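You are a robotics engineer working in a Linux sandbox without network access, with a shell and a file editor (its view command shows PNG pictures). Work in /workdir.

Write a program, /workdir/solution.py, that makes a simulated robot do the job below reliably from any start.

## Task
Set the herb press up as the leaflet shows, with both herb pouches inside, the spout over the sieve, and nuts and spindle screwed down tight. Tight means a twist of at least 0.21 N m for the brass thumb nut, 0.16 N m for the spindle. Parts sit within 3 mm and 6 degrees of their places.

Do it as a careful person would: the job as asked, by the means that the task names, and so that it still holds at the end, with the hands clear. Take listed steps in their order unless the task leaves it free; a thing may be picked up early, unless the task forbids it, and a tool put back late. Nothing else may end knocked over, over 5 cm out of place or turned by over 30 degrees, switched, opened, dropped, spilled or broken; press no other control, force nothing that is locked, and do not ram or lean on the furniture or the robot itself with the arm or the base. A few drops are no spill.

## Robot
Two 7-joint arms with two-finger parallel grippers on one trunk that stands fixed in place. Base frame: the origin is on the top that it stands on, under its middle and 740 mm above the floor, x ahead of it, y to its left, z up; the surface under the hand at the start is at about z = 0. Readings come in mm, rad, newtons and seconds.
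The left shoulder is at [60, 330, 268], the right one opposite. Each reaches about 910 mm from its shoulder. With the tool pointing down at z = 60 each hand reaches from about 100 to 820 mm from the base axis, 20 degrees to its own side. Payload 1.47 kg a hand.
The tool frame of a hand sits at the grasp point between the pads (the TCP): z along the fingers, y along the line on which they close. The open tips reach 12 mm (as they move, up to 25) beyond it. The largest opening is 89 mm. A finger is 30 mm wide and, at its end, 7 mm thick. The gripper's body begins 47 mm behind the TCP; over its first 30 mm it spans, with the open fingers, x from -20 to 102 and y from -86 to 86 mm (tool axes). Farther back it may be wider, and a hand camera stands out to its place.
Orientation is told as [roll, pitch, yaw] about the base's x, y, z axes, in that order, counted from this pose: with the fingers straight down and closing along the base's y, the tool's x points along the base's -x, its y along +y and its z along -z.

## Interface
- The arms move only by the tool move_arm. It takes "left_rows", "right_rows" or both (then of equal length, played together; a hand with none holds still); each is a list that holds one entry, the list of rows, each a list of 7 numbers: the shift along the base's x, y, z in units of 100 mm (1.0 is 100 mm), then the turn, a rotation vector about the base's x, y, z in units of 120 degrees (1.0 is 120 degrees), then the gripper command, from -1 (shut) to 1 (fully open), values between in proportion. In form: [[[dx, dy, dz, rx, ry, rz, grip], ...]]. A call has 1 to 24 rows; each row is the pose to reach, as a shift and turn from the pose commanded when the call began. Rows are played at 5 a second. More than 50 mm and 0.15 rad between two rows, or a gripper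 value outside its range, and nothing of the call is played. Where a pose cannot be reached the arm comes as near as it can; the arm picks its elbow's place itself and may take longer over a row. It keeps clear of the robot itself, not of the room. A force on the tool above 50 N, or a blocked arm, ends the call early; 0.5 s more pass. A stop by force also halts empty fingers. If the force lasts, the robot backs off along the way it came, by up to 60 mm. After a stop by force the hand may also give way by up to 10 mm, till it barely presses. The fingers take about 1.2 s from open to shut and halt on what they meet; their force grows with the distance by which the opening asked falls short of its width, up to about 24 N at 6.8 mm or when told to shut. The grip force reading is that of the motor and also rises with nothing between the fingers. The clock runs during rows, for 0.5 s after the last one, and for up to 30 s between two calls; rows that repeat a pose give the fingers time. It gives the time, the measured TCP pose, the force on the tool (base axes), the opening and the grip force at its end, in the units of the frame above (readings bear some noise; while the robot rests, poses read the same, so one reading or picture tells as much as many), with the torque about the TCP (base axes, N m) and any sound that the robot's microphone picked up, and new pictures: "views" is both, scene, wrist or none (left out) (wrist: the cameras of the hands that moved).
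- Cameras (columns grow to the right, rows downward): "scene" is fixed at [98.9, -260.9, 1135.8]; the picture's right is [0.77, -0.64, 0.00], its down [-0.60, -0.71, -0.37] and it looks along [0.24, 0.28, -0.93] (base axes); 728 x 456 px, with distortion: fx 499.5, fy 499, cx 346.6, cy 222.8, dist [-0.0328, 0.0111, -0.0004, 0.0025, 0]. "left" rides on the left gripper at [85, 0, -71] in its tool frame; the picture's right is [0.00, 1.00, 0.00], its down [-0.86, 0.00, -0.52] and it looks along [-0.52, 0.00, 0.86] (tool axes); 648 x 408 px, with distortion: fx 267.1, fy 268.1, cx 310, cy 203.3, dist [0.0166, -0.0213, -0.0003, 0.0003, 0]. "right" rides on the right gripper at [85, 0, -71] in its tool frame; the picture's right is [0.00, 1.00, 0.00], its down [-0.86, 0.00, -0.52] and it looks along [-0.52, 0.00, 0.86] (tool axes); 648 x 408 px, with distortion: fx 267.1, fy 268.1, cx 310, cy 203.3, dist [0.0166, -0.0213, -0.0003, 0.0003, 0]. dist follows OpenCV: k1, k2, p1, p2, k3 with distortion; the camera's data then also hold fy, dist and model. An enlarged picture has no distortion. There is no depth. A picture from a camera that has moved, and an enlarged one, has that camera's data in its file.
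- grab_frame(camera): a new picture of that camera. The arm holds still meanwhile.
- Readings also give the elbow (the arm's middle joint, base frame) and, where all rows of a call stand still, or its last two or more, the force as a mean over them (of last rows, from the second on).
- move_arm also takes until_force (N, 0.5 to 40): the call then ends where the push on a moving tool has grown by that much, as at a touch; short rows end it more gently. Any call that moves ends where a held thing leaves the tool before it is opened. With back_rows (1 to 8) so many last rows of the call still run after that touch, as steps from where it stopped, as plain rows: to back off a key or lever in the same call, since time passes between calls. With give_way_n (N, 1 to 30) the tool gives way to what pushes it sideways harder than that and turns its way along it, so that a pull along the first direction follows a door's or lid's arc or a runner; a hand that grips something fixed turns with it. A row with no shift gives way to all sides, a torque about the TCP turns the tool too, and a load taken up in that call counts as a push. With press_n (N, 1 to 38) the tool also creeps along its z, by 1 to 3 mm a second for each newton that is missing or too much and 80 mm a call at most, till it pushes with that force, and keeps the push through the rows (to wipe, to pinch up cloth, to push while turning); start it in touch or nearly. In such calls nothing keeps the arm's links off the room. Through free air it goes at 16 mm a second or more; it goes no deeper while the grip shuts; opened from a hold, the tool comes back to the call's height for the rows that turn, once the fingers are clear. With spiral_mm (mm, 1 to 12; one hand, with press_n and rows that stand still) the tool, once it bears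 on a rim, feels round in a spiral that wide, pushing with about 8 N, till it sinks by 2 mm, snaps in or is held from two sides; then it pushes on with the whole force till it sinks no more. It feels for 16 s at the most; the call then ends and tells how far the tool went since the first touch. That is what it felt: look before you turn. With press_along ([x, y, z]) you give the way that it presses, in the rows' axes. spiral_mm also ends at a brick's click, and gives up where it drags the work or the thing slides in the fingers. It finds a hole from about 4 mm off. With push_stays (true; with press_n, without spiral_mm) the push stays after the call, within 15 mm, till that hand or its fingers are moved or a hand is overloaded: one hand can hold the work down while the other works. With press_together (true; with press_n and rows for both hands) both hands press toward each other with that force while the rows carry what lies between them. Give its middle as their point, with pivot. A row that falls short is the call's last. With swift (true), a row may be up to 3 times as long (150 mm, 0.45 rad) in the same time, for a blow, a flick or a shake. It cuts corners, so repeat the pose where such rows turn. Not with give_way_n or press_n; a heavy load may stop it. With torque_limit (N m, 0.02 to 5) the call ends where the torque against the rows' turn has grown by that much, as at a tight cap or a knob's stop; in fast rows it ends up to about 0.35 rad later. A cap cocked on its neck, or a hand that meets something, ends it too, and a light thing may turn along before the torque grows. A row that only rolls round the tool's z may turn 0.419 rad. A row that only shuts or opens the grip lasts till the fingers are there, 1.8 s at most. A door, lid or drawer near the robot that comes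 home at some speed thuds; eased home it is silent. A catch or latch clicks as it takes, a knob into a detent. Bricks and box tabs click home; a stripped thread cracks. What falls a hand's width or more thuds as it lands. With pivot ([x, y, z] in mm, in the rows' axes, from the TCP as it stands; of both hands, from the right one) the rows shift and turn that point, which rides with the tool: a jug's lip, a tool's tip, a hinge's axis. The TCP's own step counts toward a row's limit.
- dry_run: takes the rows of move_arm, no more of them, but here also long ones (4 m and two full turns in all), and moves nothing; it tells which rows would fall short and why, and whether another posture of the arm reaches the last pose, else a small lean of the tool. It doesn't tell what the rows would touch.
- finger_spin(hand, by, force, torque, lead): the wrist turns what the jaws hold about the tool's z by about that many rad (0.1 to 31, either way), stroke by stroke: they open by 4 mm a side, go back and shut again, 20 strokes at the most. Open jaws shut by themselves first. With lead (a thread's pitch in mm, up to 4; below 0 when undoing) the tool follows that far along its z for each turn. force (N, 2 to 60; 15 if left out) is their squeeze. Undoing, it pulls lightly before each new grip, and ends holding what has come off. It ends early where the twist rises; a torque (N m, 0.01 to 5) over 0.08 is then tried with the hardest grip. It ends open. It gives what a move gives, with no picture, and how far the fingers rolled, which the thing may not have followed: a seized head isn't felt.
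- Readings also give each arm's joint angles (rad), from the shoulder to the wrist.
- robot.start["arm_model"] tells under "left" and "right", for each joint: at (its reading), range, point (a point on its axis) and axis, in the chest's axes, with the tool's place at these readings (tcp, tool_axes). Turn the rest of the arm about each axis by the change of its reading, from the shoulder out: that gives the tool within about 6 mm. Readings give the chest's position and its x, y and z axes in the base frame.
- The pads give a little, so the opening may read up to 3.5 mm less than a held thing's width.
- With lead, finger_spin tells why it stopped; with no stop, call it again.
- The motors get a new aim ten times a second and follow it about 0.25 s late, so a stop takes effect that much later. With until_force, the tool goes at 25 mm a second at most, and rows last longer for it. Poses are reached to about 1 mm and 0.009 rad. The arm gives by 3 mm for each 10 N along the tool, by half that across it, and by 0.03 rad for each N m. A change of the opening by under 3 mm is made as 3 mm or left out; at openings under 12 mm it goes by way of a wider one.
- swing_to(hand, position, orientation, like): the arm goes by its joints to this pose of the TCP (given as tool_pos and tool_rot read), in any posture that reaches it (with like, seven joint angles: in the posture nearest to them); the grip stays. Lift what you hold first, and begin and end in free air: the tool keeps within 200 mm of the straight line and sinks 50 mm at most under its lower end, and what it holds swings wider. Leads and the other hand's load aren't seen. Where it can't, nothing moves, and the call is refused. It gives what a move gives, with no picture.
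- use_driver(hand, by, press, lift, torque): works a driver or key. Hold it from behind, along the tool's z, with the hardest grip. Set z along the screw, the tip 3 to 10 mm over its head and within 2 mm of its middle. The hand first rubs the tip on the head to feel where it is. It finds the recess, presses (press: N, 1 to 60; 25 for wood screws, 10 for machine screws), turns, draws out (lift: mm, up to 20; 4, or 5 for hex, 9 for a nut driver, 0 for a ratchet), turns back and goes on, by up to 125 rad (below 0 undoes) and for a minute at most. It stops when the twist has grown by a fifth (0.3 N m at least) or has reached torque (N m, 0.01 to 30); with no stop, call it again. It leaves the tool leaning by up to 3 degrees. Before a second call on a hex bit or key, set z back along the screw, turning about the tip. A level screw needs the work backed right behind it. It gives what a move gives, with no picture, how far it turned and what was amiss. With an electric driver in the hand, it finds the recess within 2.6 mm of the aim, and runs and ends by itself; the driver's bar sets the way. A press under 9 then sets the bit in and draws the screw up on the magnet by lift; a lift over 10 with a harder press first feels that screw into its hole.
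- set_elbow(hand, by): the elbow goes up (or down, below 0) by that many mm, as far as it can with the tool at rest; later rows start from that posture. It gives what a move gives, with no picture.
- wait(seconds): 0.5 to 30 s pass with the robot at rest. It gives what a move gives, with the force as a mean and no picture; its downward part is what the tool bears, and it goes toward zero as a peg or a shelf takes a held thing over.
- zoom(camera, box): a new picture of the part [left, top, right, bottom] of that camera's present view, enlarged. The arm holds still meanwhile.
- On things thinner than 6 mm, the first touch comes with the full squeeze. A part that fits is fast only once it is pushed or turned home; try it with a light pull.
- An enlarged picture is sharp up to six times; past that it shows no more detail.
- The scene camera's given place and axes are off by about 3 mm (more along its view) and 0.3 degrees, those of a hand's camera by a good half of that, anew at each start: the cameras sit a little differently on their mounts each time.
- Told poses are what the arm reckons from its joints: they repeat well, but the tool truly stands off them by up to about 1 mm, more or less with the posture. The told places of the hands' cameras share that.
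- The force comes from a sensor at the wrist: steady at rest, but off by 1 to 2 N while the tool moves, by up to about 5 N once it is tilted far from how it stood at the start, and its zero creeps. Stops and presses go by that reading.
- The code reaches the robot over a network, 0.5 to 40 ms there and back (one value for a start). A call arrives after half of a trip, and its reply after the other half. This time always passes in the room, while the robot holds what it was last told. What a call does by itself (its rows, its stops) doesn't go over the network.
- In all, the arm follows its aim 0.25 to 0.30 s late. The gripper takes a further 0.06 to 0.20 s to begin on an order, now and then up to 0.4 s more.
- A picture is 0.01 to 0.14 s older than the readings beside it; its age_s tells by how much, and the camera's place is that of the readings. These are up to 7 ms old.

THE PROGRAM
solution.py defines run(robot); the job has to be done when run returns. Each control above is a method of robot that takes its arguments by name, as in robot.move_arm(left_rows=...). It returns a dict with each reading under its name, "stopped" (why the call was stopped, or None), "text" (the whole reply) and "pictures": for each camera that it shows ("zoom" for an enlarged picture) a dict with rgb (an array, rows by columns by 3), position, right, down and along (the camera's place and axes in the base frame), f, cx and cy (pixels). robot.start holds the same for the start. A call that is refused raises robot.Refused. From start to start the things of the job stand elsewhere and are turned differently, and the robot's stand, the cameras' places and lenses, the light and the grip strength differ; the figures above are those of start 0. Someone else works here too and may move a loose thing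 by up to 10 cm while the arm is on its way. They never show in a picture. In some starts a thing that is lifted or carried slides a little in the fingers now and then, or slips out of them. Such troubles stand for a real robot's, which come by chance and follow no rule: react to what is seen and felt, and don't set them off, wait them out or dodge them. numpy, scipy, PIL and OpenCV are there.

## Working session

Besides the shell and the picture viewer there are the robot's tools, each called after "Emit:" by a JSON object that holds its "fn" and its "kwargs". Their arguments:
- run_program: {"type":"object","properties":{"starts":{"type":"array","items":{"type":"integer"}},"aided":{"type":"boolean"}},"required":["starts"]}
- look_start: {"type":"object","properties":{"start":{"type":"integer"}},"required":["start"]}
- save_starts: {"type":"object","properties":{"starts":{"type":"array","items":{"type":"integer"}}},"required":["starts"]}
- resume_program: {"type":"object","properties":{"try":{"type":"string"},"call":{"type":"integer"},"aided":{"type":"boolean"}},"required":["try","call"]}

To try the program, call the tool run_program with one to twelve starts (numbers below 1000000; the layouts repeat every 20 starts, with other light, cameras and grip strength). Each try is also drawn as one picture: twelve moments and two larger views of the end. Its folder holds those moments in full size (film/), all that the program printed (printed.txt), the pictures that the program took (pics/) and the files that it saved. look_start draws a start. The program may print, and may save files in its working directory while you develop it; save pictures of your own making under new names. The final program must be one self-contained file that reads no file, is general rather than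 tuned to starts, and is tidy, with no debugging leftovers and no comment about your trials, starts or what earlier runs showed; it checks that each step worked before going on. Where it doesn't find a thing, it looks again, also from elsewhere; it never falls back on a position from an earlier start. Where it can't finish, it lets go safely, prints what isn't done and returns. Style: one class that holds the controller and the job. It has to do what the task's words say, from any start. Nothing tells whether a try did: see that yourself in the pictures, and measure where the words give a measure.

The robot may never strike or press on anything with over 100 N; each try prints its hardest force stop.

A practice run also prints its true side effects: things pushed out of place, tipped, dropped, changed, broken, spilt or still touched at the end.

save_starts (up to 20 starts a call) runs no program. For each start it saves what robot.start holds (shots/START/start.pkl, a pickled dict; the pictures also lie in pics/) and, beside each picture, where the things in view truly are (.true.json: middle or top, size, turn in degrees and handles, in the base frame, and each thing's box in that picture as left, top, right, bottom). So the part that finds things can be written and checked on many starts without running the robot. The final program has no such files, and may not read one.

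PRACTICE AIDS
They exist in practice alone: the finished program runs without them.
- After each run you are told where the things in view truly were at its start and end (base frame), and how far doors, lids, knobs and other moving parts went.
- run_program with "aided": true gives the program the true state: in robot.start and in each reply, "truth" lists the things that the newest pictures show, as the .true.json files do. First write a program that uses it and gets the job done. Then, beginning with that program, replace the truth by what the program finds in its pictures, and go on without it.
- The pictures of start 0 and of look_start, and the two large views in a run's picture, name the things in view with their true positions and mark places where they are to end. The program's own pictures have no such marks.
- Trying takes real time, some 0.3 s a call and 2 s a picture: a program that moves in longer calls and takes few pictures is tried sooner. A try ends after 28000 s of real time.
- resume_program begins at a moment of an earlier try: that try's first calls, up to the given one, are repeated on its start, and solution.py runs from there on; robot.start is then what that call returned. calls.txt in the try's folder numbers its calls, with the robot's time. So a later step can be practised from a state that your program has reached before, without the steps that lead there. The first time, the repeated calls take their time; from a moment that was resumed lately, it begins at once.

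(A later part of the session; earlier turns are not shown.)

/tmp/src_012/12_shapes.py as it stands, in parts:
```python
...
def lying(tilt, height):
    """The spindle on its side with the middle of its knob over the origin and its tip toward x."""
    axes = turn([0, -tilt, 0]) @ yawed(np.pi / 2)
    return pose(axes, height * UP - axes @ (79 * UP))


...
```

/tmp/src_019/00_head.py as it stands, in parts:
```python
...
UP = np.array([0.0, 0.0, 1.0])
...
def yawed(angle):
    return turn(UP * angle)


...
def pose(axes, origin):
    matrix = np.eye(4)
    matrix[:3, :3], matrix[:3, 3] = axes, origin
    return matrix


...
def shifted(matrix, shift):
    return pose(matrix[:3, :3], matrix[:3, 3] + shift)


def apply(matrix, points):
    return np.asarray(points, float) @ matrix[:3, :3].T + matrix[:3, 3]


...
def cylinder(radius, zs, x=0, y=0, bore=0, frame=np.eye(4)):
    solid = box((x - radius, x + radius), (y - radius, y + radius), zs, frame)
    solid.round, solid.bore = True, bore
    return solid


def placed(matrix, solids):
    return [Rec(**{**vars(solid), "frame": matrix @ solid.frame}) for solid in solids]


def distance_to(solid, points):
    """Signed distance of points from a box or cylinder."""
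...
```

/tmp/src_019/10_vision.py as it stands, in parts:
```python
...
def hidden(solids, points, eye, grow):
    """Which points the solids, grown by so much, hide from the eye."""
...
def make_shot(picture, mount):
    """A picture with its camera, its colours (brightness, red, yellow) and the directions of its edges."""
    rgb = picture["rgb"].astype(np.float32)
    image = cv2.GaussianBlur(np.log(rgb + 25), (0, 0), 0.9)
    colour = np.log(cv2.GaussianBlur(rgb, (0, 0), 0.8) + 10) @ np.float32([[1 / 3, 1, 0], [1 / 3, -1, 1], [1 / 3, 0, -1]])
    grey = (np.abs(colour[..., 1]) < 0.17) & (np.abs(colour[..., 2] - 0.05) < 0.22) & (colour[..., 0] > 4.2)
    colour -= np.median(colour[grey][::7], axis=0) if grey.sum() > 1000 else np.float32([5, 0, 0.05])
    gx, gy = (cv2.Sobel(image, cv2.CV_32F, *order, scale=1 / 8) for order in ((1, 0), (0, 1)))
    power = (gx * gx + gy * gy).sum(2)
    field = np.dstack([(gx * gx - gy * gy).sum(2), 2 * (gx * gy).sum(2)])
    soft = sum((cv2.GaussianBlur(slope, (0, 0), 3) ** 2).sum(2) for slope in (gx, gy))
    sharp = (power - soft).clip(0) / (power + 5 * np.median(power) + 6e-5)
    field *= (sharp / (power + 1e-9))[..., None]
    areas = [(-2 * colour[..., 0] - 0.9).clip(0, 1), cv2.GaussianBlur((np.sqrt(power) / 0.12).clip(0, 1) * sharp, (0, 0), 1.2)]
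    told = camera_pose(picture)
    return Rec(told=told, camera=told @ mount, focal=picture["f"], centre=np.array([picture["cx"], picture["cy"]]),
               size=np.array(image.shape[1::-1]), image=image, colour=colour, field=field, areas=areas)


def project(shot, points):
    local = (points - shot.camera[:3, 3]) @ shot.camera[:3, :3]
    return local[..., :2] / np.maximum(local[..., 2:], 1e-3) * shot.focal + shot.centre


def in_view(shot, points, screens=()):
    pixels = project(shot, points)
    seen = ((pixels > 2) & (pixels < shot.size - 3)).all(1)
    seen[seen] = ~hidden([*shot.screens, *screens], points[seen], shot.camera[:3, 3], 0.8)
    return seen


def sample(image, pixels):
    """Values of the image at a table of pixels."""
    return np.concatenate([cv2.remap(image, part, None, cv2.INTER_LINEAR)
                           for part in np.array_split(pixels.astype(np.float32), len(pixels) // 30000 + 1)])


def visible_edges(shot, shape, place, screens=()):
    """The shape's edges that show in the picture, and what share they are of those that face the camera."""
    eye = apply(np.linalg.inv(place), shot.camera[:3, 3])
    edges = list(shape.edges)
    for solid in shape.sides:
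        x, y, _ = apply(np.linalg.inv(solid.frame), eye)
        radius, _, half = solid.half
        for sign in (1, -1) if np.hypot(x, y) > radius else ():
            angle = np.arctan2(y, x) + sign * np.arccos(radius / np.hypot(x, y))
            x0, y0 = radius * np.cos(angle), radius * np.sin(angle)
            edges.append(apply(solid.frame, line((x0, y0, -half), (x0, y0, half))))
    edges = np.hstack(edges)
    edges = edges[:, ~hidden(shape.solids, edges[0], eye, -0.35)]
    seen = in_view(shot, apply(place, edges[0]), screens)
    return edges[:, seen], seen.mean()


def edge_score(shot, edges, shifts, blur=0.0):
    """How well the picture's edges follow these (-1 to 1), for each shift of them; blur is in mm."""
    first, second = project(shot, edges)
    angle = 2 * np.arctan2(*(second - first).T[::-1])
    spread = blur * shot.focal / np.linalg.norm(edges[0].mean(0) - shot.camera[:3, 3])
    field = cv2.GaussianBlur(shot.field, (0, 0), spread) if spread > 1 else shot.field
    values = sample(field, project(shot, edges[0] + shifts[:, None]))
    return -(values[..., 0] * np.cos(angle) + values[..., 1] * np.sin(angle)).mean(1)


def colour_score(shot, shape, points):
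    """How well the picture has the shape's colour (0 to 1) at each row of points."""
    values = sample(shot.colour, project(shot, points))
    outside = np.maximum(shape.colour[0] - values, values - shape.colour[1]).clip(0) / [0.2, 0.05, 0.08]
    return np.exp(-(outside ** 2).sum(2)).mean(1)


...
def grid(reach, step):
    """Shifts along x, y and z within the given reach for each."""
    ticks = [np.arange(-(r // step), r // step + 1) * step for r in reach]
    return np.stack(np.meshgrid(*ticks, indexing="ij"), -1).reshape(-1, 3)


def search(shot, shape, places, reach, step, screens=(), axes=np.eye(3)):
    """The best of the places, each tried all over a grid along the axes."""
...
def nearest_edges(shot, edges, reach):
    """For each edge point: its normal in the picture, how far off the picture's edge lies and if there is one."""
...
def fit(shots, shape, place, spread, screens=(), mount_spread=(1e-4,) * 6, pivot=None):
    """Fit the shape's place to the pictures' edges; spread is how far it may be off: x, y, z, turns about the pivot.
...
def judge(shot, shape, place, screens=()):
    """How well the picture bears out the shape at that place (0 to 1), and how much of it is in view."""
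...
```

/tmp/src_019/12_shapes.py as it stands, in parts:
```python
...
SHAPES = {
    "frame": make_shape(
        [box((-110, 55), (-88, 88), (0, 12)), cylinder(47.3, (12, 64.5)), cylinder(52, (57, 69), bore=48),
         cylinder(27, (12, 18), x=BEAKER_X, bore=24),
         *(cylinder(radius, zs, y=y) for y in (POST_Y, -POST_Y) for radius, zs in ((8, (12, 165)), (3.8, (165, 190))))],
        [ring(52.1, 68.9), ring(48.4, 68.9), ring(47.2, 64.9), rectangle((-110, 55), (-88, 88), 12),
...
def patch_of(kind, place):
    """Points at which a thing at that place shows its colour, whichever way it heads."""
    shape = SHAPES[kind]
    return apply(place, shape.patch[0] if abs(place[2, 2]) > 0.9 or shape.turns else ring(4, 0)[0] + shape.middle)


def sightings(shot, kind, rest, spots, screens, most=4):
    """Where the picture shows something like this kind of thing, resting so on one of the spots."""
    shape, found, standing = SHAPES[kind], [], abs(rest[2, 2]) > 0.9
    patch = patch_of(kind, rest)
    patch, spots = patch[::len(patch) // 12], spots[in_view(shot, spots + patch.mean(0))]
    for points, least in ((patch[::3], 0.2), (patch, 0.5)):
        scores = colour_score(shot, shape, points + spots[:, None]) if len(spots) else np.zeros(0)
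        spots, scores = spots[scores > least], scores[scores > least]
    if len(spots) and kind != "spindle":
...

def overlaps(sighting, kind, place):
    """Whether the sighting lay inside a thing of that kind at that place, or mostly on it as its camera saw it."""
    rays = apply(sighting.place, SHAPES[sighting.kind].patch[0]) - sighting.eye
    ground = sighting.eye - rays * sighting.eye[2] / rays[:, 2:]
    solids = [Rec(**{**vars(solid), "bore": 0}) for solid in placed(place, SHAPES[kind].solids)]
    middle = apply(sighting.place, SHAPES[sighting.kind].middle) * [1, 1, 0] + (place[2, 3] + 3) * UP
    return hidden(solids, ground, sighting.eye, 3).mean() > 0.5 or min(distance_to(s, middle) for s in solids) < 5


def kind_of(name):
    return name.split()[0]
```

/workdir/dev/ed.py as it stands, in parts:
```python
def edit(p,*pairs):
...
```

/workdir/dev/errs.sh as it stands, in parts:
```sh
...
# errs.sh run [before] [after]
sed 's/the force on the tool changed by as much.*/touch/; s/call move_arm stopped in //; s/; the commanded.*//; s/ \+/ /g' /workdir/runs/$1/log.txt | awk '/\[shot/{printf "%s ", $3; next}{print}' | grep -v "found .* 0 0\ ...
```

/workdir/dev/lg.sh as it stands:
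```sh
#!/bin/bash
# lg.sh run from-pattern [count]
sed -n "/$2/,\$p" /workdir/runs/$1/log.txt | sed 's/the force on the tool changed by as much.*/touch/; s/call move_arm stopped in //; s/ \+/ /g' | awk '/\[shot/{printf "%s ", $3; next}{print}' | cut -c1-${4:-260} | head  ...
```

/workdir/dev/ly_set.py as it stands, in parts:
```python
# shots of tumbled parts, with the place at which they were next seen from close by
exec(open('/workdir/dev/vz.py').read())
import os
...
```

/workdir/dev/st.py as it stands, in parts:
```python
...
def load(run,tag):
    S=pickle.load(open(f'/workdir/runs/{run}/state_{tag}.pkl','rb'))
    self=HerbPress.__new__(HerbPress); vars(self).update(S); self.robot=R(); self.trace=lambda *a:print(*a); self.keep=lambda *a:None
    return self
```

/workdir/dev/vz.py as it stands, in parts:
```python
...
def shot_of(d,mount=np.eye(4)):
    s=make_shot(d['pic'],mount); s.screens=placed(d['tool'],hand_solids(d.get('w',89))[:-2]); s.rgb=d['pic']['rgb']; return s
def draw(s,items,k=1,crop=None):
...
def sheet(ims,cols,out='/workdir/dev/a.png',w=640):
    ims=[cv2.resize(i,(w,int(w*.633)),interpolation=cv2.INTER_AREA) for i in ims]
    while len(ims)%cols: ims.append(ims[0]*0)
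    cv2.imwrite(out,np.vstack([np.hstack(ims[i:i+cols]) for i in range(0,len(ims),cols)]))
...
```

```bash
cd /workdir; cat > dev/an28.py <<'E'
exec(open('/workdir/dev/vz.py').read())
D=pickle.load(open('/workdir/dev/lying.pkl','rb')); ims=[]
want=[tuple(a.split(':')) for a in sys.argv[1:]]
for o in D:
    if (o['run'][9:],str(o['i'])) not in want: continue
    d=o['d']; s=shot_of(d,d['mount']); kind=kind_of(o['name']); sh=SHAPES[kind]; P=o['P']
    scr=[x for n,Q in d['places'].items() for x in placed(Q,SHAPES[kind_of(n)].solids)]+[cylinder(68,(0,90),60,y) for y in(330,-330)]
    bench=grid((380,720,0),3)+[380,40,0]
    for solid in scr: bench=bench[distance_to(solid,bench+5*UP)>10]
    F=[x for r in sh.rests for x in sightings(s,kind,r,bench,scr)]; b=max(F,key=lambda x:x.score,default=None)
    p=fit([s],sh,search(s,sh,[P],(4.5,4.5,0),1.5,scr),(3,3,.7,.002,.002,.05),scr)
    def parts(p):
        e=apply(p,visible_edges(s,sh,p,scr)[0]); return f"judge {judge(s,sh,p,scr)[0]:.2f} found {nearest_edges(s,e,1.5)[2].mean():.2f} edge {edge_score(s,e,np.zeros((1,3)))[0]:.2f} blur {edge_score(s,e,np.zeros((1,3)),1)[0]:.2f} tint {colour_score(s,sh,patch_of(kind,p)[None])[0]:.2f}"
    print(o['run'][4:],o['i'],kind,'TRUE',parts(p),'| BEST',b and parts(b.place),b and (apply(b.place,sh.middle)-apply(P,sh.middle)).round(), b and round(b.place[:3,2]@P[:3,2],2))
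    ims.append(draw(s,[(sh,p,scr)]+([(sh,b.place,scr)] if b else []),3,crop=True))
sheet(ims,5,w=380)
E
python dev/an28.py 5:64 5:63 5:56 5:33 5:40 5:42 5:43 5:47 5:53 1:22 1:28 1:31 1:40 11:57 11:54 10:88 10:85 10:80 10:78 17:83
```

```text
start5 64 sleeve TRUE judge 0.69 found 0.95 edge 0.50 blur 0.50 tint 1.00 | BEST judge 0.65 found 0.87 edge 0.49 blur 0.49 tint 1.00 [-4. -2. -0.] 0.0
start5 63 sleeve TRUE judge 0.71 found 0.95 edge 0.53 blur 0.53 tint 1.00 | BEST judge 0.63 found 0.86 edge 0.47 blur 0.47 tint 1.00 [ 4. -4. -0.] 0.02
start5 56 sleeve TRUE judge 0.77 found 0.95 edge 0.61 blur 0.22 tint 1.00 | BEST judge 0.42 found 0.71 edge 0.24 blur 0.18 tint 1.00 [ 1.  1. -0.] 1.0
start11 57 disc TRUE judge 0.74 found 0.97 edge 0.56 blur 0.56 tint 1.00 | BEST judge 0.40 found 0.66 edge 0.25 blur 0.25 tint 0.51 [  49. -274.  -19.] -0.0
start11 54 disc TRUE judge 0.46 found 0.60 edge 0.35 blur 0.19 tint 0.67 | BEST judge 0.48 found 0.62 edge 0.36 blur 0.19 tint 0.67 [-1. -1.  0.] 1.0
start10 88 spindle TRUE judge 0.49 found 0.66 edge 0.18 blur 0.13 tint 0.63 | BEST judge 0.53 found 0.75 edge 0.26 blur 0.16 tint 0.55 [-1. -0.  0.] 1.0
start10 85 spindle TRUE judge 0.80 found 0.92 edge 0.51 blur 0.51 tint 1.00 | BEST judge 0.50 found 0.60 edge 0.14 blur 0.14 tint 1.00 [-234.  222.    1.] -0.74
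start10 80 spindle TRUE judge 0.59 found 0.94 edge 0.42 blur 0.42 tint 0.33 | BEST judge 0.64 found 0.97 edge 0.47 blur 0.47 tint 0.33 [-1.  0.  0.] 1.0
start10 78 spindle TRUE judge 0.43 found 0.50 edge 0.16 blur 0.06 tint 1.00 | BEST judge 0.44 found 0.52 edge 0.16 blur 0.06 tint 1.00 [-2. -3.  0.] 1.0
start17 83 spindle TRUE judge 0.52 found 0.67 edge 0.23 blur 0.16 tint 1.00 | BEST judge 0.50 found 0.61 edge 0.19 blur 0.11 tint 1.00 [-0. -1. -0.] 1.0
start1 22 beaker TRUE judge 0.75 found 0.87 edge 0.65 blur 0.27 tint 1.00 | BEST judge 0.53 found 0.62 edge 0.45 blur 0.26 tint 1.00 [-1. -1. -0.] -1.0
start1 28 beaker TRUE judge 0.78 found 0.97 edge 0.62 blur 0.62 tint 1.00 | BEST judge 0.63 found 0.80 edge 0.49 blur 0.49 tint 1.00 [-3. -1. -0.] -1.0
start1 31 beaker TRUE judge 0.62 found 0.85 edge 0.45 blur 0.29 tint 1.00 | BEST judge 0.39 found 0.59 edge 0.26 blur 0.23 tint 0.71 [-8.  3. -4.] 0.0
start1 40 beaker TRUE judge 0.65 found 0.85 edge 0.49 blur 0.29 tint 1.00 | BEST judge 0.37 found 0.53 edge 0.26 blur 0.21 tint 0.68 [-1.  1. -4.] 0.0
start5 33 sleeve TRUE judge 0.63 found 0.79 edge 0.50 blur 0.24 tint 0.98 | BEST judge 0.46 found 0.66 edge 0.32 blur 0.23 tint 0.99 [ 0. -2. -0.] -1.0
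start5 40 sleeve TRUE judge 0.69 found 0.94 edge 0.50 blur 0.50 tint 1.00 | BEST judge 0.67 found 0.86 edge 0.53 blur 0.53 tint 1.00 [-3. -2. -0.] 0.0
start5 42 sleeve TRUE judge 0.77 found 0.96 edge 0.62 blur 0.37 tint 1.00 | BEST judge 0.69 found 0.88 edge 0.55 blur 0.37 tint 1.00 [11.  6. -0.] -0.0
start5 43 sleeve TRUE judge 0.74 found 0.91 edge 0.61 blur 0.23 tint 1.00 | BEST judge 0.43 found 0.67 edge 0.28 blur 0.20 tint 1.00 [ 2.  3. -0.] 1.0
start5 47 sleeve TRUE judge 0.55 found 0.74 edge 0.41 blur 0.41 tint 1.00 | BEST judge 0.76 found 0.91 edge 0.63 blur 0.63 tint 1.00 [-2. -2. -0.] 0.0
start5 53 sleeve TRUE judge 0.75 found 0.90 edge 0.62 blur 0.25 tint 1.00 | BEST judge 0.43 found 0.70 edge 0.26 blur 0.18 tint 1.00 [ 5.  7. -0.] 0.07
```

View /workdir/dev/a.png

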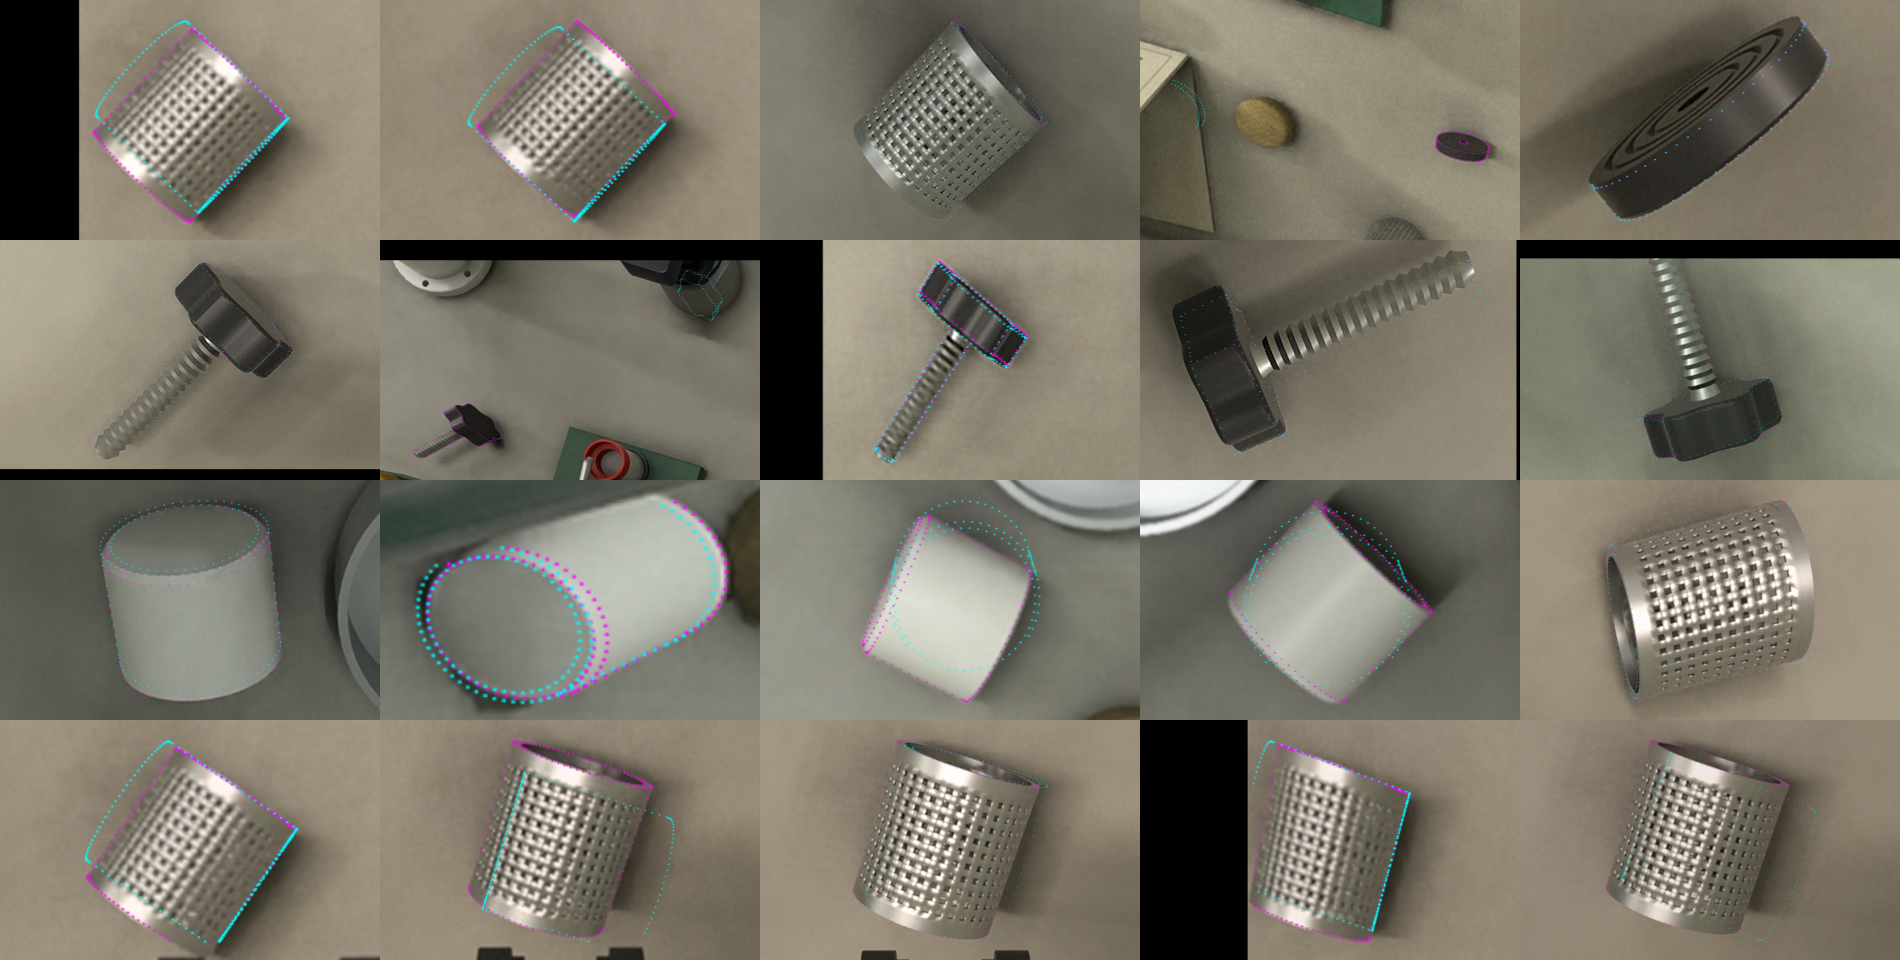

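```bash
cd /workdir; cat dev/ed.py; cat > /tmp/e1.py <<'E'
exec(open('/workdir/dev/ed.py').read())
edit('src/10_vision.py',
("""size=np.array(image.shape[1::-1]), image=image, colour=colour, field=field, areas=areas)""",
"""size=np.array(image.shape[1::-1]), image=image, colour=colour, areas=areas,
               field=functools.cache(lambda spread: cv2.GaussianBlur(field, (0, 0), spread) if spread > 1 else field))"""),
("""    seen = in_view(shot, apply(place, edges[0]), screens)
    return edges[:, seen], seen.mean()
""","""    if abs(place[2, 2]) < 0.9 and not shape.areas:      # rims that are seen edge on count only once
        cells = project(shot, apply(place, edges[0])) / shot.focal * np.linalg.norm(eye) // 2
        edges = edges[:, np.unique(cells @ [1, 1e4], return_index=True)[1]]
    seen = in_view(shot, apply(place, edges[0]), screens)
    return edges[:, seen], seen.mean()
"""),
("""    field = cv2.GaussianBlur(shot.field, (0, 0), spread) if spread > 1 else shot.field
    values = sample(field, project(shot, edges[0] + shifts[:, None]))
""","""    values = sample(shot.field(round(2 * spread) / 2), project(shot, edges[0] + shifts[:, None]))
"""))
edit('src/12_shapes.py',
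(("def sightings(","def overlaps("),'''def swivelled(shape, place, angles):
    """The place turned by each of the angles about the vertical through the shape's middle."""
    middle = apply(place, shape.middle)
    return [pose(yawed(angle), middle - yawed(angle) @ middle) @ place for angle in angles]


def likely_spots(shot, kind, rest, spots):
    """The spots where the picture has the colour and some edges of this kind of thing resting so, the likeliest first."""
    shape, patch, standing = SHAPES[kind], patch_of(kind, rest), abs(rest[2, 2]) > 0.9
    patch, spots = patch[::len(patch) // 12], spots[in_view(shot, spots + patch.mean(0))]
    for points, least in ((patch[::3], 0.2), (patch, 0.5)):
        scores = colour_score(shot, shape, points + spots[:, None]) if len(spots) else np.zeros(0)
        spots, scores = spots[scores > least], scores[scores > least]
    if len(spots) and kind != "spindle":
        if standing:
            rim = shape.edges[0] if rest[2, 2] > 0 else min(shape.edges, key=lambda edge: edge[0, 0, 2])
            lines = edge_score(shot, apply(rest, rim[:, ::2]), spots, 1.2)
        else:
            around = apply(rest, shape.middle) + grid((27, 27, 0), 6)
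            lines = 4 * sample(cv2.GaussianBlur(shot.areas[1], (0, 0), 3), project(shot, around + spots[:, None])).mean(1)
        spots, scores = spots[lines > 0.15], (scores + lines)[lines > 0.15]
    while len(spots):
        gaps = np.linalg.norm(spots - spots[scores.argmax()], axis=1)
        spot = spots[(gaps < 22) & (scores > scores.max() - 0.12)].mean(0)
        yield spot
        left = gaps > 30 if standing or kind == "spindle" else np.linalg.norm(spots - spot, axis=1) > 23
        spots, scores = spots[left], scores[left]


def sightings(shot, kind, rest, spots, screens):
    """Where the picture shows something like this kind of thing, resting so on one of the spots."""
    shape, found, standing = SHAPES[kind], [], abs(rest[2, 2]) > 0.9
    heads, tumbled = shape.turns or not standing, not standing and kind != "spindle"
    for spot in itertools.islice(likely_spots(shot, kind, rest, spots), 9 if tumbled else 4):
        if not in_view(shot, patch_of(kind, rest) + spot, screens).any():
            continue
        near = [solid for solid in screens if hidden([solid], spot[None], shot.camera[:3, 3], 130)[0]]
        starts = [[shifted(rest, spot)]]
        if heads:
            angles = np.arange(0, 2 * np.pi / (6 if standing and kind == "spindle" else heads), 0.09)
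            reach = 12 if kind == "spindle" else 3 if standing else 24
            starts = [search(shot, shape, [pose(yawed(a), spot) @ rest for a in fan], (reach, reach, 0), 3,
                             near if shape.areas else ()) for fan in np.array_split(angles, 5 if tumbled else 1)]
            starts = [swivelled(shape, start, np.arange(-0.075, 0.08, 0.025)) for start in starts]
        for guesses in starts:
            place, tilt = search(shot, shape, guesses, (6, 6, 0), 1.5, near), 0.1 if kind == "spindle" else 0.002
            place = fit([shot], shape, place, (5, 5, 0.7, tilt, tilt, 0.1 if heads else 1e-4), near)
            score, share = judge(shot, shape, place, near)
            tint = colour_score(shot, shape, patch_of(kind, place)[None])[0]
            if share > 0.5:
                found.append(Rec(kind=kind, place=place, eye=shot.camera[:3, 3],
                                 score=score * min(1, 0.5 + 0.7 * tint) * (0.6 + 0.4 * share)))
    return found


'''))
E
python /tmp/e1.py; grep -n "shot.field\|\.field" src/*.py; tail -25 src/12_shapes.py | head -14; dev/both.sh ly_ev.py 0 1
```

```text
def edit(p,*pairs):
    p='/workdir/'+p; s=open(p).read()
    for a,b in pairs:
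        if isinstance(a,tuple):
            i=s.index(a[0]); j=s.index(a[1],i) if a[1] else len(s); s=s[:i]+b+s[j:]
        else:
            assert s.count(a)==1,(p,a,s.count(a)); s=s.replace(a,b)
    open(p,'w').write(s)
src/10_vision.py:120:    values = sample(shot.field(round(2 * spread) / 2), project(shot, edges[0] + shifts[:, None]))
            starts = [swivelled(shape, start, np.arange(-0.075, 0.08, 0.025)) for start in starts]
        for guesses in starts:
            place, tilt = search(shot, shape, guesses, (6, 6, 0), 1.5, near), 0.1 if kind == "spindle" else 0.002
            place = fit([shot], shape, place, (5, 5, 0.7, tilt, tilt, 0.1 if heads else 1e-4), near)
            score, share = judge(shot, shape, place, near)
            tint = colour_score(shot, shape, patch_of(kind, place)[None])[0]
            if share > 0.5:
                found.append(Rec(kind=kind, place=place, eye=shot.camera[:3, 3],
                                 score=score * min(1, 0.5 + 0.7 * tint) * (0.6 + 0.4 * share)))
    return found


def overlaps(sighting, kind, place):
    """Whether the sighting lay inside a thing of that kind at that place, or mostly on it as its camera saw it."""

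 start0 sieve 180: 24=0.79/0.37 23=0.75/0.55 
 start0 sieve 0: 29=0.86/0.43 28=0.81/0.58 
 start0 spindle 76: 93=0.79/0.49 92=0.84/0.38 91=0.72/0.39 90=0.00/0.53! 89=0.86/0.47 87=0.80/0.48 86=0.82/0.46 85=0.85/0.37 83=0.57/0.30 82=0.69/0.45 
 start2 pouch 2 0: 44=0.79/0.31 43=0.85/0.42 
 start2 nut 1 90: 60=0.53/0.66! 59=0.56/0.75! 
 start2 nut 1 180: 65=0.69/0.30 64=0.81/0.41 
 start2 nut 2 0: 90=0.76/0.30 89=0.79/0.32 
 start2 spindle 76: 101=0.67/0.35 100=0.80/0.45 
 start5 sleeve 90: 66=0.77/0.44 65=0.78/0.49 64=0.74/0.63 63=0.76/0.63 62=0.86/0.71 60=0.69/0.60 59=0.76/0.54 58=0.86/0.42 56=0.75/0.45 55=0.80/0.48 
 start5 sleeve 0: 71=0.88/0.27 70=0.87/0.30 
 start8 sieve 0: 35=0.74/0.73 34=0.73/0.69 33=0.76/0.57 27=0.76/0.72 26=0.72/0.67 25=0.78/0.53 
 start9 pan 0: 28=0.78/0.00 27=0.73/0.00 
 start11 disc 180: 35=0.85/0.27 34=0.75/0.39 
 start11 disc 90: 40=0.68/0.42 39=0.69/0.30 
 start11 disc 180: 49=0.83/0.26 48=0.83/0.42 
 start11 disc 90: 64=0.74/0.07 63=0.67/0.11 60=0.79/0.53 57=0.00/0.50! 56=0.00/0.46! 54=0.69/0.11 53=0.76/0.54 
bad 5 of 57 100 s

 start11 disc 180: 69=0.80/0.24 68=0.87/0.35 
 start11 disc 90: 74=0.75/0.09 73=0.79/0.38 
 start11 disc 0: 79=0.85/0.37 78=0.76/0.49 
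 start11 plunger 0: 103=0.86/0.47 102=0.91/0.78 99=0.85/0.41 98=0.79/0.67 
 start13 pan 0: 30=0.69/0.00 29=0.75/0.00 
 start13 plunger 0: 58=0.79/0.39 57=0.82/0.66 
 start10 spindle 90: 88=0.47/0.35! 87=0.65/0.48 85=0.00/0.47! 84=0.62/0.59 83=0.70/0.54 80=0.47/0.33! 79=0.00/0.44! 78=0.41/0.29! 77=0.59/0.39 
 start17 spindle 91: 93=0.52/0.29 92=0.68/0.35 83=0.55/0.32 82=0.73/0.32 81=0.60/0.50 73=0.52/0.24 72=0.70/0.45 
 start16 spindle 90: 83=0.65/0.38 82=0.80/0.50 81=0.56/0.51 73=0.57/0.49 72=0.63/0.58 
 start1 beaker 90: 21=0.77/0.65 22=0.77/0.53 25=0.58/0.51 28=0.71/0.60 31=0.67/0.59 34=0.68/0.65 40=0.68/0.67 41=0.70/0.68 42=0.70/0.67 
 start5 sleeve 90: 32=0.70/0.44 33=0.67/0.37 36=0.77/0.56 37=0.75/0.54 39=0.86/0.70 40=0.70/0.61 41=0.68/0.60 42=0.77/0.52 43=0.72/0.41 46=0.73/0.58 47=0.67/0.62 52=0.79/0.53 53=0.71/0.43 
bad 5 of 57 127 s
```

```bash
cd /workdir; cat > dev/an29.py <<'E'
exec(open('/workdir/dev/vz.py').read())
D=pickle.load(open('/workdir/dev/lying.pkl','rb')); ims=[]
want=[tuple(a.split(':')) for a in sys.argv[1:]]
for o in D:
    if (o['run'][9:],str(o['i'])) not in want: continue
    d=o['d']; s=shot_of(d,d['mount']); kind=kind_of(o['name']); sh=SHAPES[kind]; P=o['P']
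    scr=[x for n,Q in d['places'].items() for x in placed(Q,SHAPES[kind_of(n)].solids)]+[cylinder(68,(0,90),60,y) for y in(330,-330)]
    bench=grid((380,720,0),3)+[380,40,0]
    for solid in scr: bench=bench[distance_to(solid,bench+5*UP)>10]
    F=sorted([x for r in sh.rests for x in sightings(s,kind,r,bench,scr)],key=lambda x:-x.score)[:2]
    print(o['run'][4:],o['i'],kind,[(round(b.score,2),(apply(b.place,sh.middle)-apply(P,sh.middle)).round(),round(b.place[:3,2]@P[:3,2],2)) for b in F])
    if F: ims.append(draw(s,[(sh,b.place,scr) for b in F],3,crop=True))
sheet(ims,4,w=450)
E
python dev/an29.py 8:35 8:34 8:27 8:26 11:102 11:98 2:59 2:60 1:42 0:90 11:57; dev/lg.sh 019_start8 "ERROR sieve it is no" 8 400; grep -A14 "ERROR sieve it is no" runs/019_start8/log.txt | head -3; sed -n '/ERROR sieve it is no/,/take sieve/p' runs/019_start8/log.txt | grep -v "found [^s]" | tr '\n' ' '
```

```text
start0 90 spindle [(np.float64(0.53), array([-258., -137.,   -0.]), np.float64(-0.44)), (np.float64(0.52), array([-273., -122.,   -0.]), np.float64(-0.68))]
start2 60 nut [(np.float64(0.66), array([5., 1., 0.]), np.float64(-1.0)), (np.float64(0.53), array([0., 3., 0.]), np.float64(1.0))]
start2 59 nut [(np.float64(0.75), array([ 4., -1.,  0.]), np.float64(-1.0)), (np.float64(0.56), array([0., 3., 0.]), np.float64(1.0))]
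start8 35 sieve [(np.float64(0.74), array([-1., -0.,  0.]), np.float64(1.0)), (np.float64(0.73), array([-3.,  1., -0.]), np.float64(-1.0))]
start8 34 sieve [(np.float64(0.73), array([-1., -0.,  0.]), np.float64(1.0)), (np.float64(0.69), array([-1.,  0.,  0.]), np.float64(-1.0))]
start8 27 sieve [(np.float64(0.76), array([-1.,  0.,  0.]), np.float64(1.0)), (np.float64(0.72), array([-3.,  2., -0.]), np.float64(-1.0))]
start8 26 sieve [(np.float64(0.72), array([-1., -0.,  0.]), np.float64(1.0)), (np.float64(0.67), array([-2.,  2., -0.]), np.float64(-1.0))]
start11 57 disc [(np.float64(0.5), array([  14., -255.,    1.]), np.float64(0.58)), (np.float64(0.48), array([171., -78.,   0.]), np.float64(-0.4))]
start11 102 plunger [(np.float64(0.91), array([-0., -0.,  0.]), np.float64(1.0)), (np.float64(0.78), array([ 1., -3.,  0.]), np.float64(-1.0))]
start11 98 plunger [(np.float64(0.79), array([ 0., -0.,  0.]), np.float64(1.0)), (np.float64(0.67), array([ 3., 13.,  0.]), np.float64(-1.0))]
start1 42 beaker [(np.float64(0.7), array([-0.,  1.,  0.]), np.float64(1.0)), (np.float64(0.69), array([-0.,  1.,  0.]), np.float64(1.0))]
130 ERROR sieve it is no longer where it was
20 21 22 23 24 25 26 27 152 found crossbar [ 325.24 -458.27 7.84] 0 0.94
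152 found disc [266.04 305.6 4.52] 0 0.89
152 found spindle [450.19 -4.41 23.02] 88 0.88
152 found pan [321.27 146.7 12.02] 0 0.87
152 found pouch 1 [159.51 82.62 9.8 ] 0 0.87
152 found nut 1 [ 435.02 -345.2 37.99] 0 0.86
152 found pouch 2 [594.93 78.55 9.77] 0 0.86
130 ERROR sieve it is no longer where it was
144   [shot 20 ]
144   [shot 21 ]
130 ERROR sieve it is no longer where it was 144   [shot 20 ] 144   [shot 21 ] 149   [shot 22 ] 149   [shot 23 ] 150   [shot 24 ] 150   [shot 25 ] 152   [shot 26 ] 152   [shot 27 ] 152 found spindle [450.19  -4.41  23.02] 88 0.88 152 found sleeve [435.45 159.1   31.12] 0 0.8 152 found sieve [141.03 245.25  10.51] 0 0.78 173   [shot 28 ] 173   [shot 29 ] 175   [shot 30 ] 175   [shot 31 ] 176   [shot 32 ] 176   [shot 33 ] 178   [shot 34 ] 178   [shot 35 ] 178 found spindle [450.62  -4.21  23.03] 88 0.89 178 found sleeve [435.36 158.13  31.27] 0 0.8 178 found sieve [140.83 245.17  10.51] 0 0.76 178 ERROR sieve it was not found 178 take sieve left 14 24 None [ 0.16 -0.76  0.45  2.94  0.34  1.45 -0.06] [ 0.72  0.49  0.    1.71 -0.38  1.31 -0.68] 
```

View /workdir/dev/a.png

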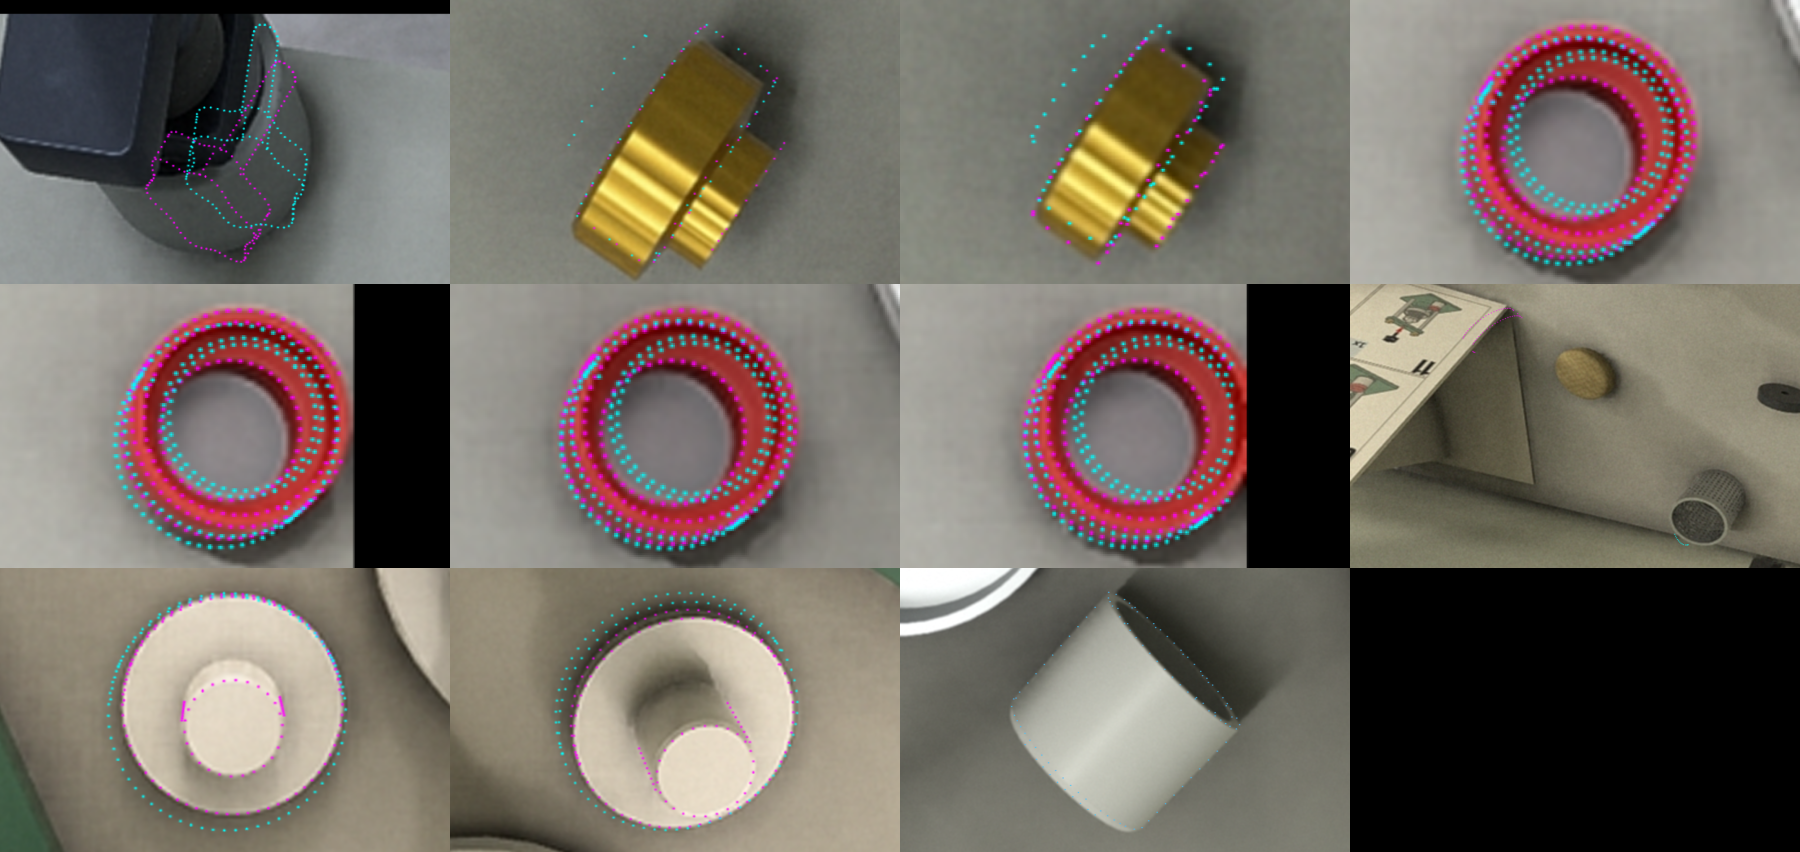

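```bash
cd /workdir; sed -n '/ERROR disc/,/STEP sleeve/p' runs/019_start11/log.txt | grep -v "shot\|seen\|lifted\|found [^d]" | sed 's/the force on the tool changed by as much.*/touch/; s/call move_arm stopped in //; s/; the commanded.*//; s/ \+/ /g' | cut -c1-150; grep -h " load " runs/019*/log.txt | awk '{print $NF}' | sort -n | head -20 | tr '\n' ' '; grep -h -A1 "alternative" runs/019*/log.txt | grep -v "^--" | sed 's/ \+/ /g' | paste - - | cut -c1-150
```

```text
279 ERROR disc the right arm was stopped on its way
283 let go 4.0 [-0.1 -0.5 -0.1]
284 found disc [264.89 195.31 4.43] 0 0.75
284 found disc [264.44 195.02 4.33] 180 0.85
284 marks 0.12
284 take disc right 25 20 None [1.03 0.47 0. 1.82 0.65 0.97 1.14] [ 1.25 0.31 0. 2.27 -1.53 0.97 2.48]
297 grip 47.7 23.6 [ 0. -1. 0.3] [0.28 0.06 0.69]
308 load [-0.14 -0.02 -0.06] [ 0.04 0.22 -0.02] 0.85
316 down [0. 0. 0.] [ 0.37 -0.45 -3.68] [ 0.2 0.3 -0.5] 47.7
318 let go 52.7 [ 0.3 0. -0.4]
326 found disc [389.47 83.79 24.12] 90 0.66
326 found disc [389.4 83.08 24.12] 90 0.59
326 take disc right 22 47 None [ 1.22 0.31 0. 2.26 -1.55 0.95 2.47] [0.82 0.34 0. 1.97 0.3 0.84 1.4 ]
343 grip 47.1 23.2 [ 0.1 0.3 -0.4] [-0.04 0.58 1.55]
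353 load [ 1.25 -0.03 -0.43] [-0.27 -0.12 0.16] 0.76
356 row 24 (right hand): touch
362 down [0. 0. 0.] [ 0.49 -0.57 -1.5 ] [-0.2 -0.4 0.4] 47.1
364 let go 51.1 [-0.1 -0.3 -0.4]
366 found disc [389.39 83.52 4.49] 0 0.87
366 found disc [389.56 82.95 4.35] 180 0.83
366 marks 0.15
366 take disc right 25 20 None [0.72 0.36 0. 1.99 0.69 0.91 1.13] [ 1.25 0.31 0. 2.27 -1.53 0.97 2.48]
380 grip 48.0 23.8 [-0.7 -0.8 2.7] [ 0.6 -0.19 0.54]
382 row 6 (right hand): the held thing left the tool
384 ERROR disc the right arm was stopped on its way
388 let go 4.0 [-0.1 -0.5 -0.1]
390 found disc [339.65 81.03 4.41] 0 0.83
390 found disc [339.27 81.07 4.35] 180 0.83
390 marks 0.12
390 take disc right 25 20 None [0.78 0.35 0. 1.98 0.59 1.05 0.94] [ 1.13 0.3 0. 2.28 -1.63 0.9 2.48]
403 grip 48.7 23.5 [-0.2 -0.4 0.2] [ 0.31 -0.4 -0.61]
412 load [-0.07 -0.06 0.26] [ 0.06 0.22 -0.04] 0.83
420 down [0. 0. 0.] [ 0.13 -0.33 -3.59] [ 0.3 0.5 -0.7] 48.7
423 let go 53.3 [ 0.3 0.5 -0.9]
426 found disc [429.61 63.04 24.08] 90 0.7
440 found disc [429.56 63.71 24.12] 90 0.79
460 found disc [428.82 62.29 24.14] 90 0.6
460 found disc [428.52 64.03 24.1 ] 90 0.6
460 take disc left 30 36 None [ 0.24 -0.04 0.45 2.56 -1. 0.37 -1.52] [ 0.15 0.09 0.45 2.38 0.37 1.34 -2.74]
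476 grip 48.7 23.5 [-0.3 -0.2 0. ] [-0.05 0.05 0.45]
485 load [-0.08 -0.1 -1.16] [0.01 0.56 0.01] 0.86
493 down [0. 0. 0.] [-0.05 0.71 -2.89] [ 0.2 -0.2 0.3] 48.4
496 let go 52.4 [-0.2 -0.2 0.3]
504 found disc [230.43 104.92 4.46] 0 0.87
504 found disc [230.5 105.04 4.3 ] 180 0.8
504 marks 0.11
504 take disc right 25 20 None [1.13 0.54 0. 1.65 0.13 1.47 0.21] [ 0.69 0.89 0. 1.26 0.61 1.86 -2.56]
523 grip 47.1 23.5 [-0.5 0. -0.5] [ 0.26 -0.24 0.31]
537 load [ 0.06 -0.02 -0.05] [ 0.1 0.2 -0.06] 0.87
546 down [0. 0. 0.] [-0.29 -0.2 -2.48] [-0.4 -0.7 0.1] 47.1
548 let go 51.5 [-0.6 -0.8 -0.1]
551 found disc [309.87 89.16 24.1 ] 90 0.75
551 found disc [311. 89.13 24.08] 90 0.57
551 take disc right 43 29 None [ 1.15 0.14 0. 2.28 -0.54 0.66 -1.56] [ 0.78 0.74 0. 1.47 0.6 1.67 -2.54]
566 grip 48.7 23.2 [-0.2 0.3 -0.5] [-0.02 0.13 -0.16]
573 load [-0.21 -0.04 -0.3 ] [0.02 0.04 0.05] 0.85
582 down [0. 0. 0.] [ 0.18 0.42 -3.76] [-0.6 -0.9 0. ] 48.7
584 let go 53.6 [-0.6 -0.7 0. ]
586 found disc [291.36 105.63 4.54] 0 0.76
586 found disc [291.57 105.53 4.58] 180 0.85
586 marks 0.91
586 take disc right 38 12 frame [ 1.08 0.24 0. 2.12 -0. 0.79 -2.06] [ 0.75 -0.35 0. 2.71 0. 0.78 -1.35]
598 grip 48.7 24.2 [-0.5 0.2 -0.4] [ 0.44 -0.1 -0. ]
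607 load [-0.31 -0.07 -0.02] [ 0.06 -0.16 0. ] 0.83
607 frame [ 0.09 -0.39 0.07] 0.79
612 down [-0.99 -0.47 0. ] [-0.74 -0.42 -0.09] [-0.3 -0.1 -0.7] 48.7
616 let go 52.7 [-0.5 0.2 -0.5]
616 frame [ 0.21 0.11 -0.16] 0.8
616 seated disc [ 0.48 -0.19 0.28] [-0.55 -0.28 0. ] 0.85
616 STEP sleeve
0.36 0.43 0.46 0.46 0.49 0.49 0.5 0.5 0.51 0.51 0.51 0.52 0.53 0.53 0.54 0.54 0.54 0.55 0.55 0.56 195 alternative 0.43 0.49 [ 3.82 3.08 -0.47]	195 load [ 0.51 -1.32 0.22] [ 0.27 -0.79 0.47] 0.43
379 alternative 0.51 0.58 [ 0.13 -0.47 -0.55]	379 load [-1.67 -0.05 1.09] [0.07 0.9 0. ] 0.51
941 alternative 0.48 0.63 [-3.53 -3.24 11.41]	941 load [-10.56 -0.38 -6.94] [ 0.17 11.62 0.08] 0.63
319 alternative 0.53 0.57 [-0.02 -0.35 -0.46]	319 load [-1.96 -0.05 1.09] [ 0.18 0.97 -0. ] 0.53
348 alternative 0.46 0.51 [ 0.02 -0.39 -0.44]	348 load [-1.79 -0.13 0.94] [0.51 0.7 0. ] 0.46
672 alternative 0.54 0.57 [ 0.05 -0.47 -0.53]	672 load [-2.06 -0.06 0.71] [ 0.47 0.89 -0. ] 0.54
708 alternative 0.51 0.6 [-0.02 -0.51 -0.89]	708 load [-1.27 -0.09 0.48] [ 0.62 0.87 -0. ] 0.51
1302 alternative 0.65 0.72 [ 0.14 0.15 -0.33]	1302 load [ 0.81 1.29 -0.13] [-0.11 0.24 -0.15] 0.65
354 alternative 0.49 0.57 [ 0.17 4.29 -3.75]	354 load [-0.54 -0.65 0.03] [ 0.33 -0.46 0. ] 0.49
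286 alternative 0.36 0.45 [ 0.77 -5.89 -5.91]	286 load [-0.32 0.84 0.05] [ 0.1 0.29 -0. ] 0.36
323 alternative 0.52 0.57 [ 0.12 -0.41 -0.64]	323 load [-1.84 -0.13 0.55] [0.04 0.87 0. ] 0.52
318 alternative 0.62 0.81 [ 0. -0.13 0.11]	318 load [-0.89 0.09 -0.06] [-0.12 -1.3 0.01] 0.81
346 alternative 0.56 0.61 [-0.13 -0.46 -0.51]	346 load [-2.01 0.13 1.03] [-0.15 0.35 -0. ] 0.56
371 alternative 0.54 0.6 [ 0.1 -0.47 -0.48]	371 load [-0.8 0.16 0.24] [-0.67 0.56 -0. ] 0.54
283 alternative 0.5 0.54 [ 0.75 5.85 -5.4 ]	283 load [-0.12 -0.52 -0.07] [-0.54 0.28 -0. ] 0.5
332 alternative 0.45 0.62 [ 1.35 4.9 -4.62]	332 load [-5.38 0.21 4.58] [-0.09 -6.2 0.01] 0.62
941 alternative 0.49 0.54 [-0.06 -1.09 -4.07]	941 load [-1.84 -0.33 0.14] [-0.51 -0.13 -0.19] 0.49
994 alternative 0.48 0.62 [ -1.57 -10.99 4.94]	994 load [-13.9 -0.08 7.01] [-0.85 -8.4 -0.17] 0.62
409 alternative 0.57 0.64 [-4.87 0.02 -2.12]	409 load [-1.43 0.24 1.02] [-0.21 -0.66 0.11] 0.57
445 alternative 0.44 0.62 [ 0.5 -0.92 -1.85]	445 load [-2.26 0.02 1.96] [0.06 0.41 0. ] 0.62
476 alternative 0.48 0.59 [ 0.82 -1.01 -2.38]	476 load [-2.18 0.15 2.12] [-0.1 0.02 -0. ] 0.59
971 alternative 0.55 0.69 [-1.54 0.04 -4.77]	971 load [ 3.16 -0.44 4.55] [ 0.21 2.29 -0.28] 0.69
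304 alternative 0.58 0.64 [-0.02 0.49 -0.54]	304 load [-0.36 -0.04 0.71] [-0.22 1.41 0. ] 0.58
403 alternative 0.69 0.73 [-0.31 -0.34 -1.33]	403 load [ 0.07 -0.22 -0.25] [-0.04 0.31 -0. ] 0.69
305 alternative 0.65 0.71 [-0.02 -0.01 -0.02]	305 load [-0.44 1.66 -0.33] [-0.26 0.04 -1.09] 0.65
429 alternative 0.42 0.59 [ 0.49 -0.73 -1.83]	429 load [-2.68 -0.15 1.54] [-0.08 0.86 -0. ] 0.59
468 alternative 0.59 0.65 [ 0.13 -0.25 -0.4 ]	468 load [-1.91 -0.04 0.62] [-0.34 1. -0. ] 0.59
502 alternative 0.35 0.78 [-0.16 -0.45 -5.71]	502 load [ 0.49 -0.07 5.41] [0.03 0.33 0. ] 0.78
612 alternative 0.42 0.8 [-2.59 0.87 1.37]	612 load [ 1.06 0.14 -1.34] [-0.2 7.68 0.03] 0.8
128 alternative 0.27 0.62 [ 5.1 -0.33 4.09]	128 load [-5.02 0.59 -4.15] [-0.42 -2.9 0.04] 0.62
338 alternative 0.53 0.59 [-1.59 3.84 -3.62]	338 load [ 0.05 0.64 -0.04] [ 0.31 -0.82 -0. ] 0.53
363 alternative 0.48 0.69 [-1.39 3.16 -3.12]	363 load [-4.38 0.09 3.42] [-0.27 -3.52 -0.01] 0.69
```

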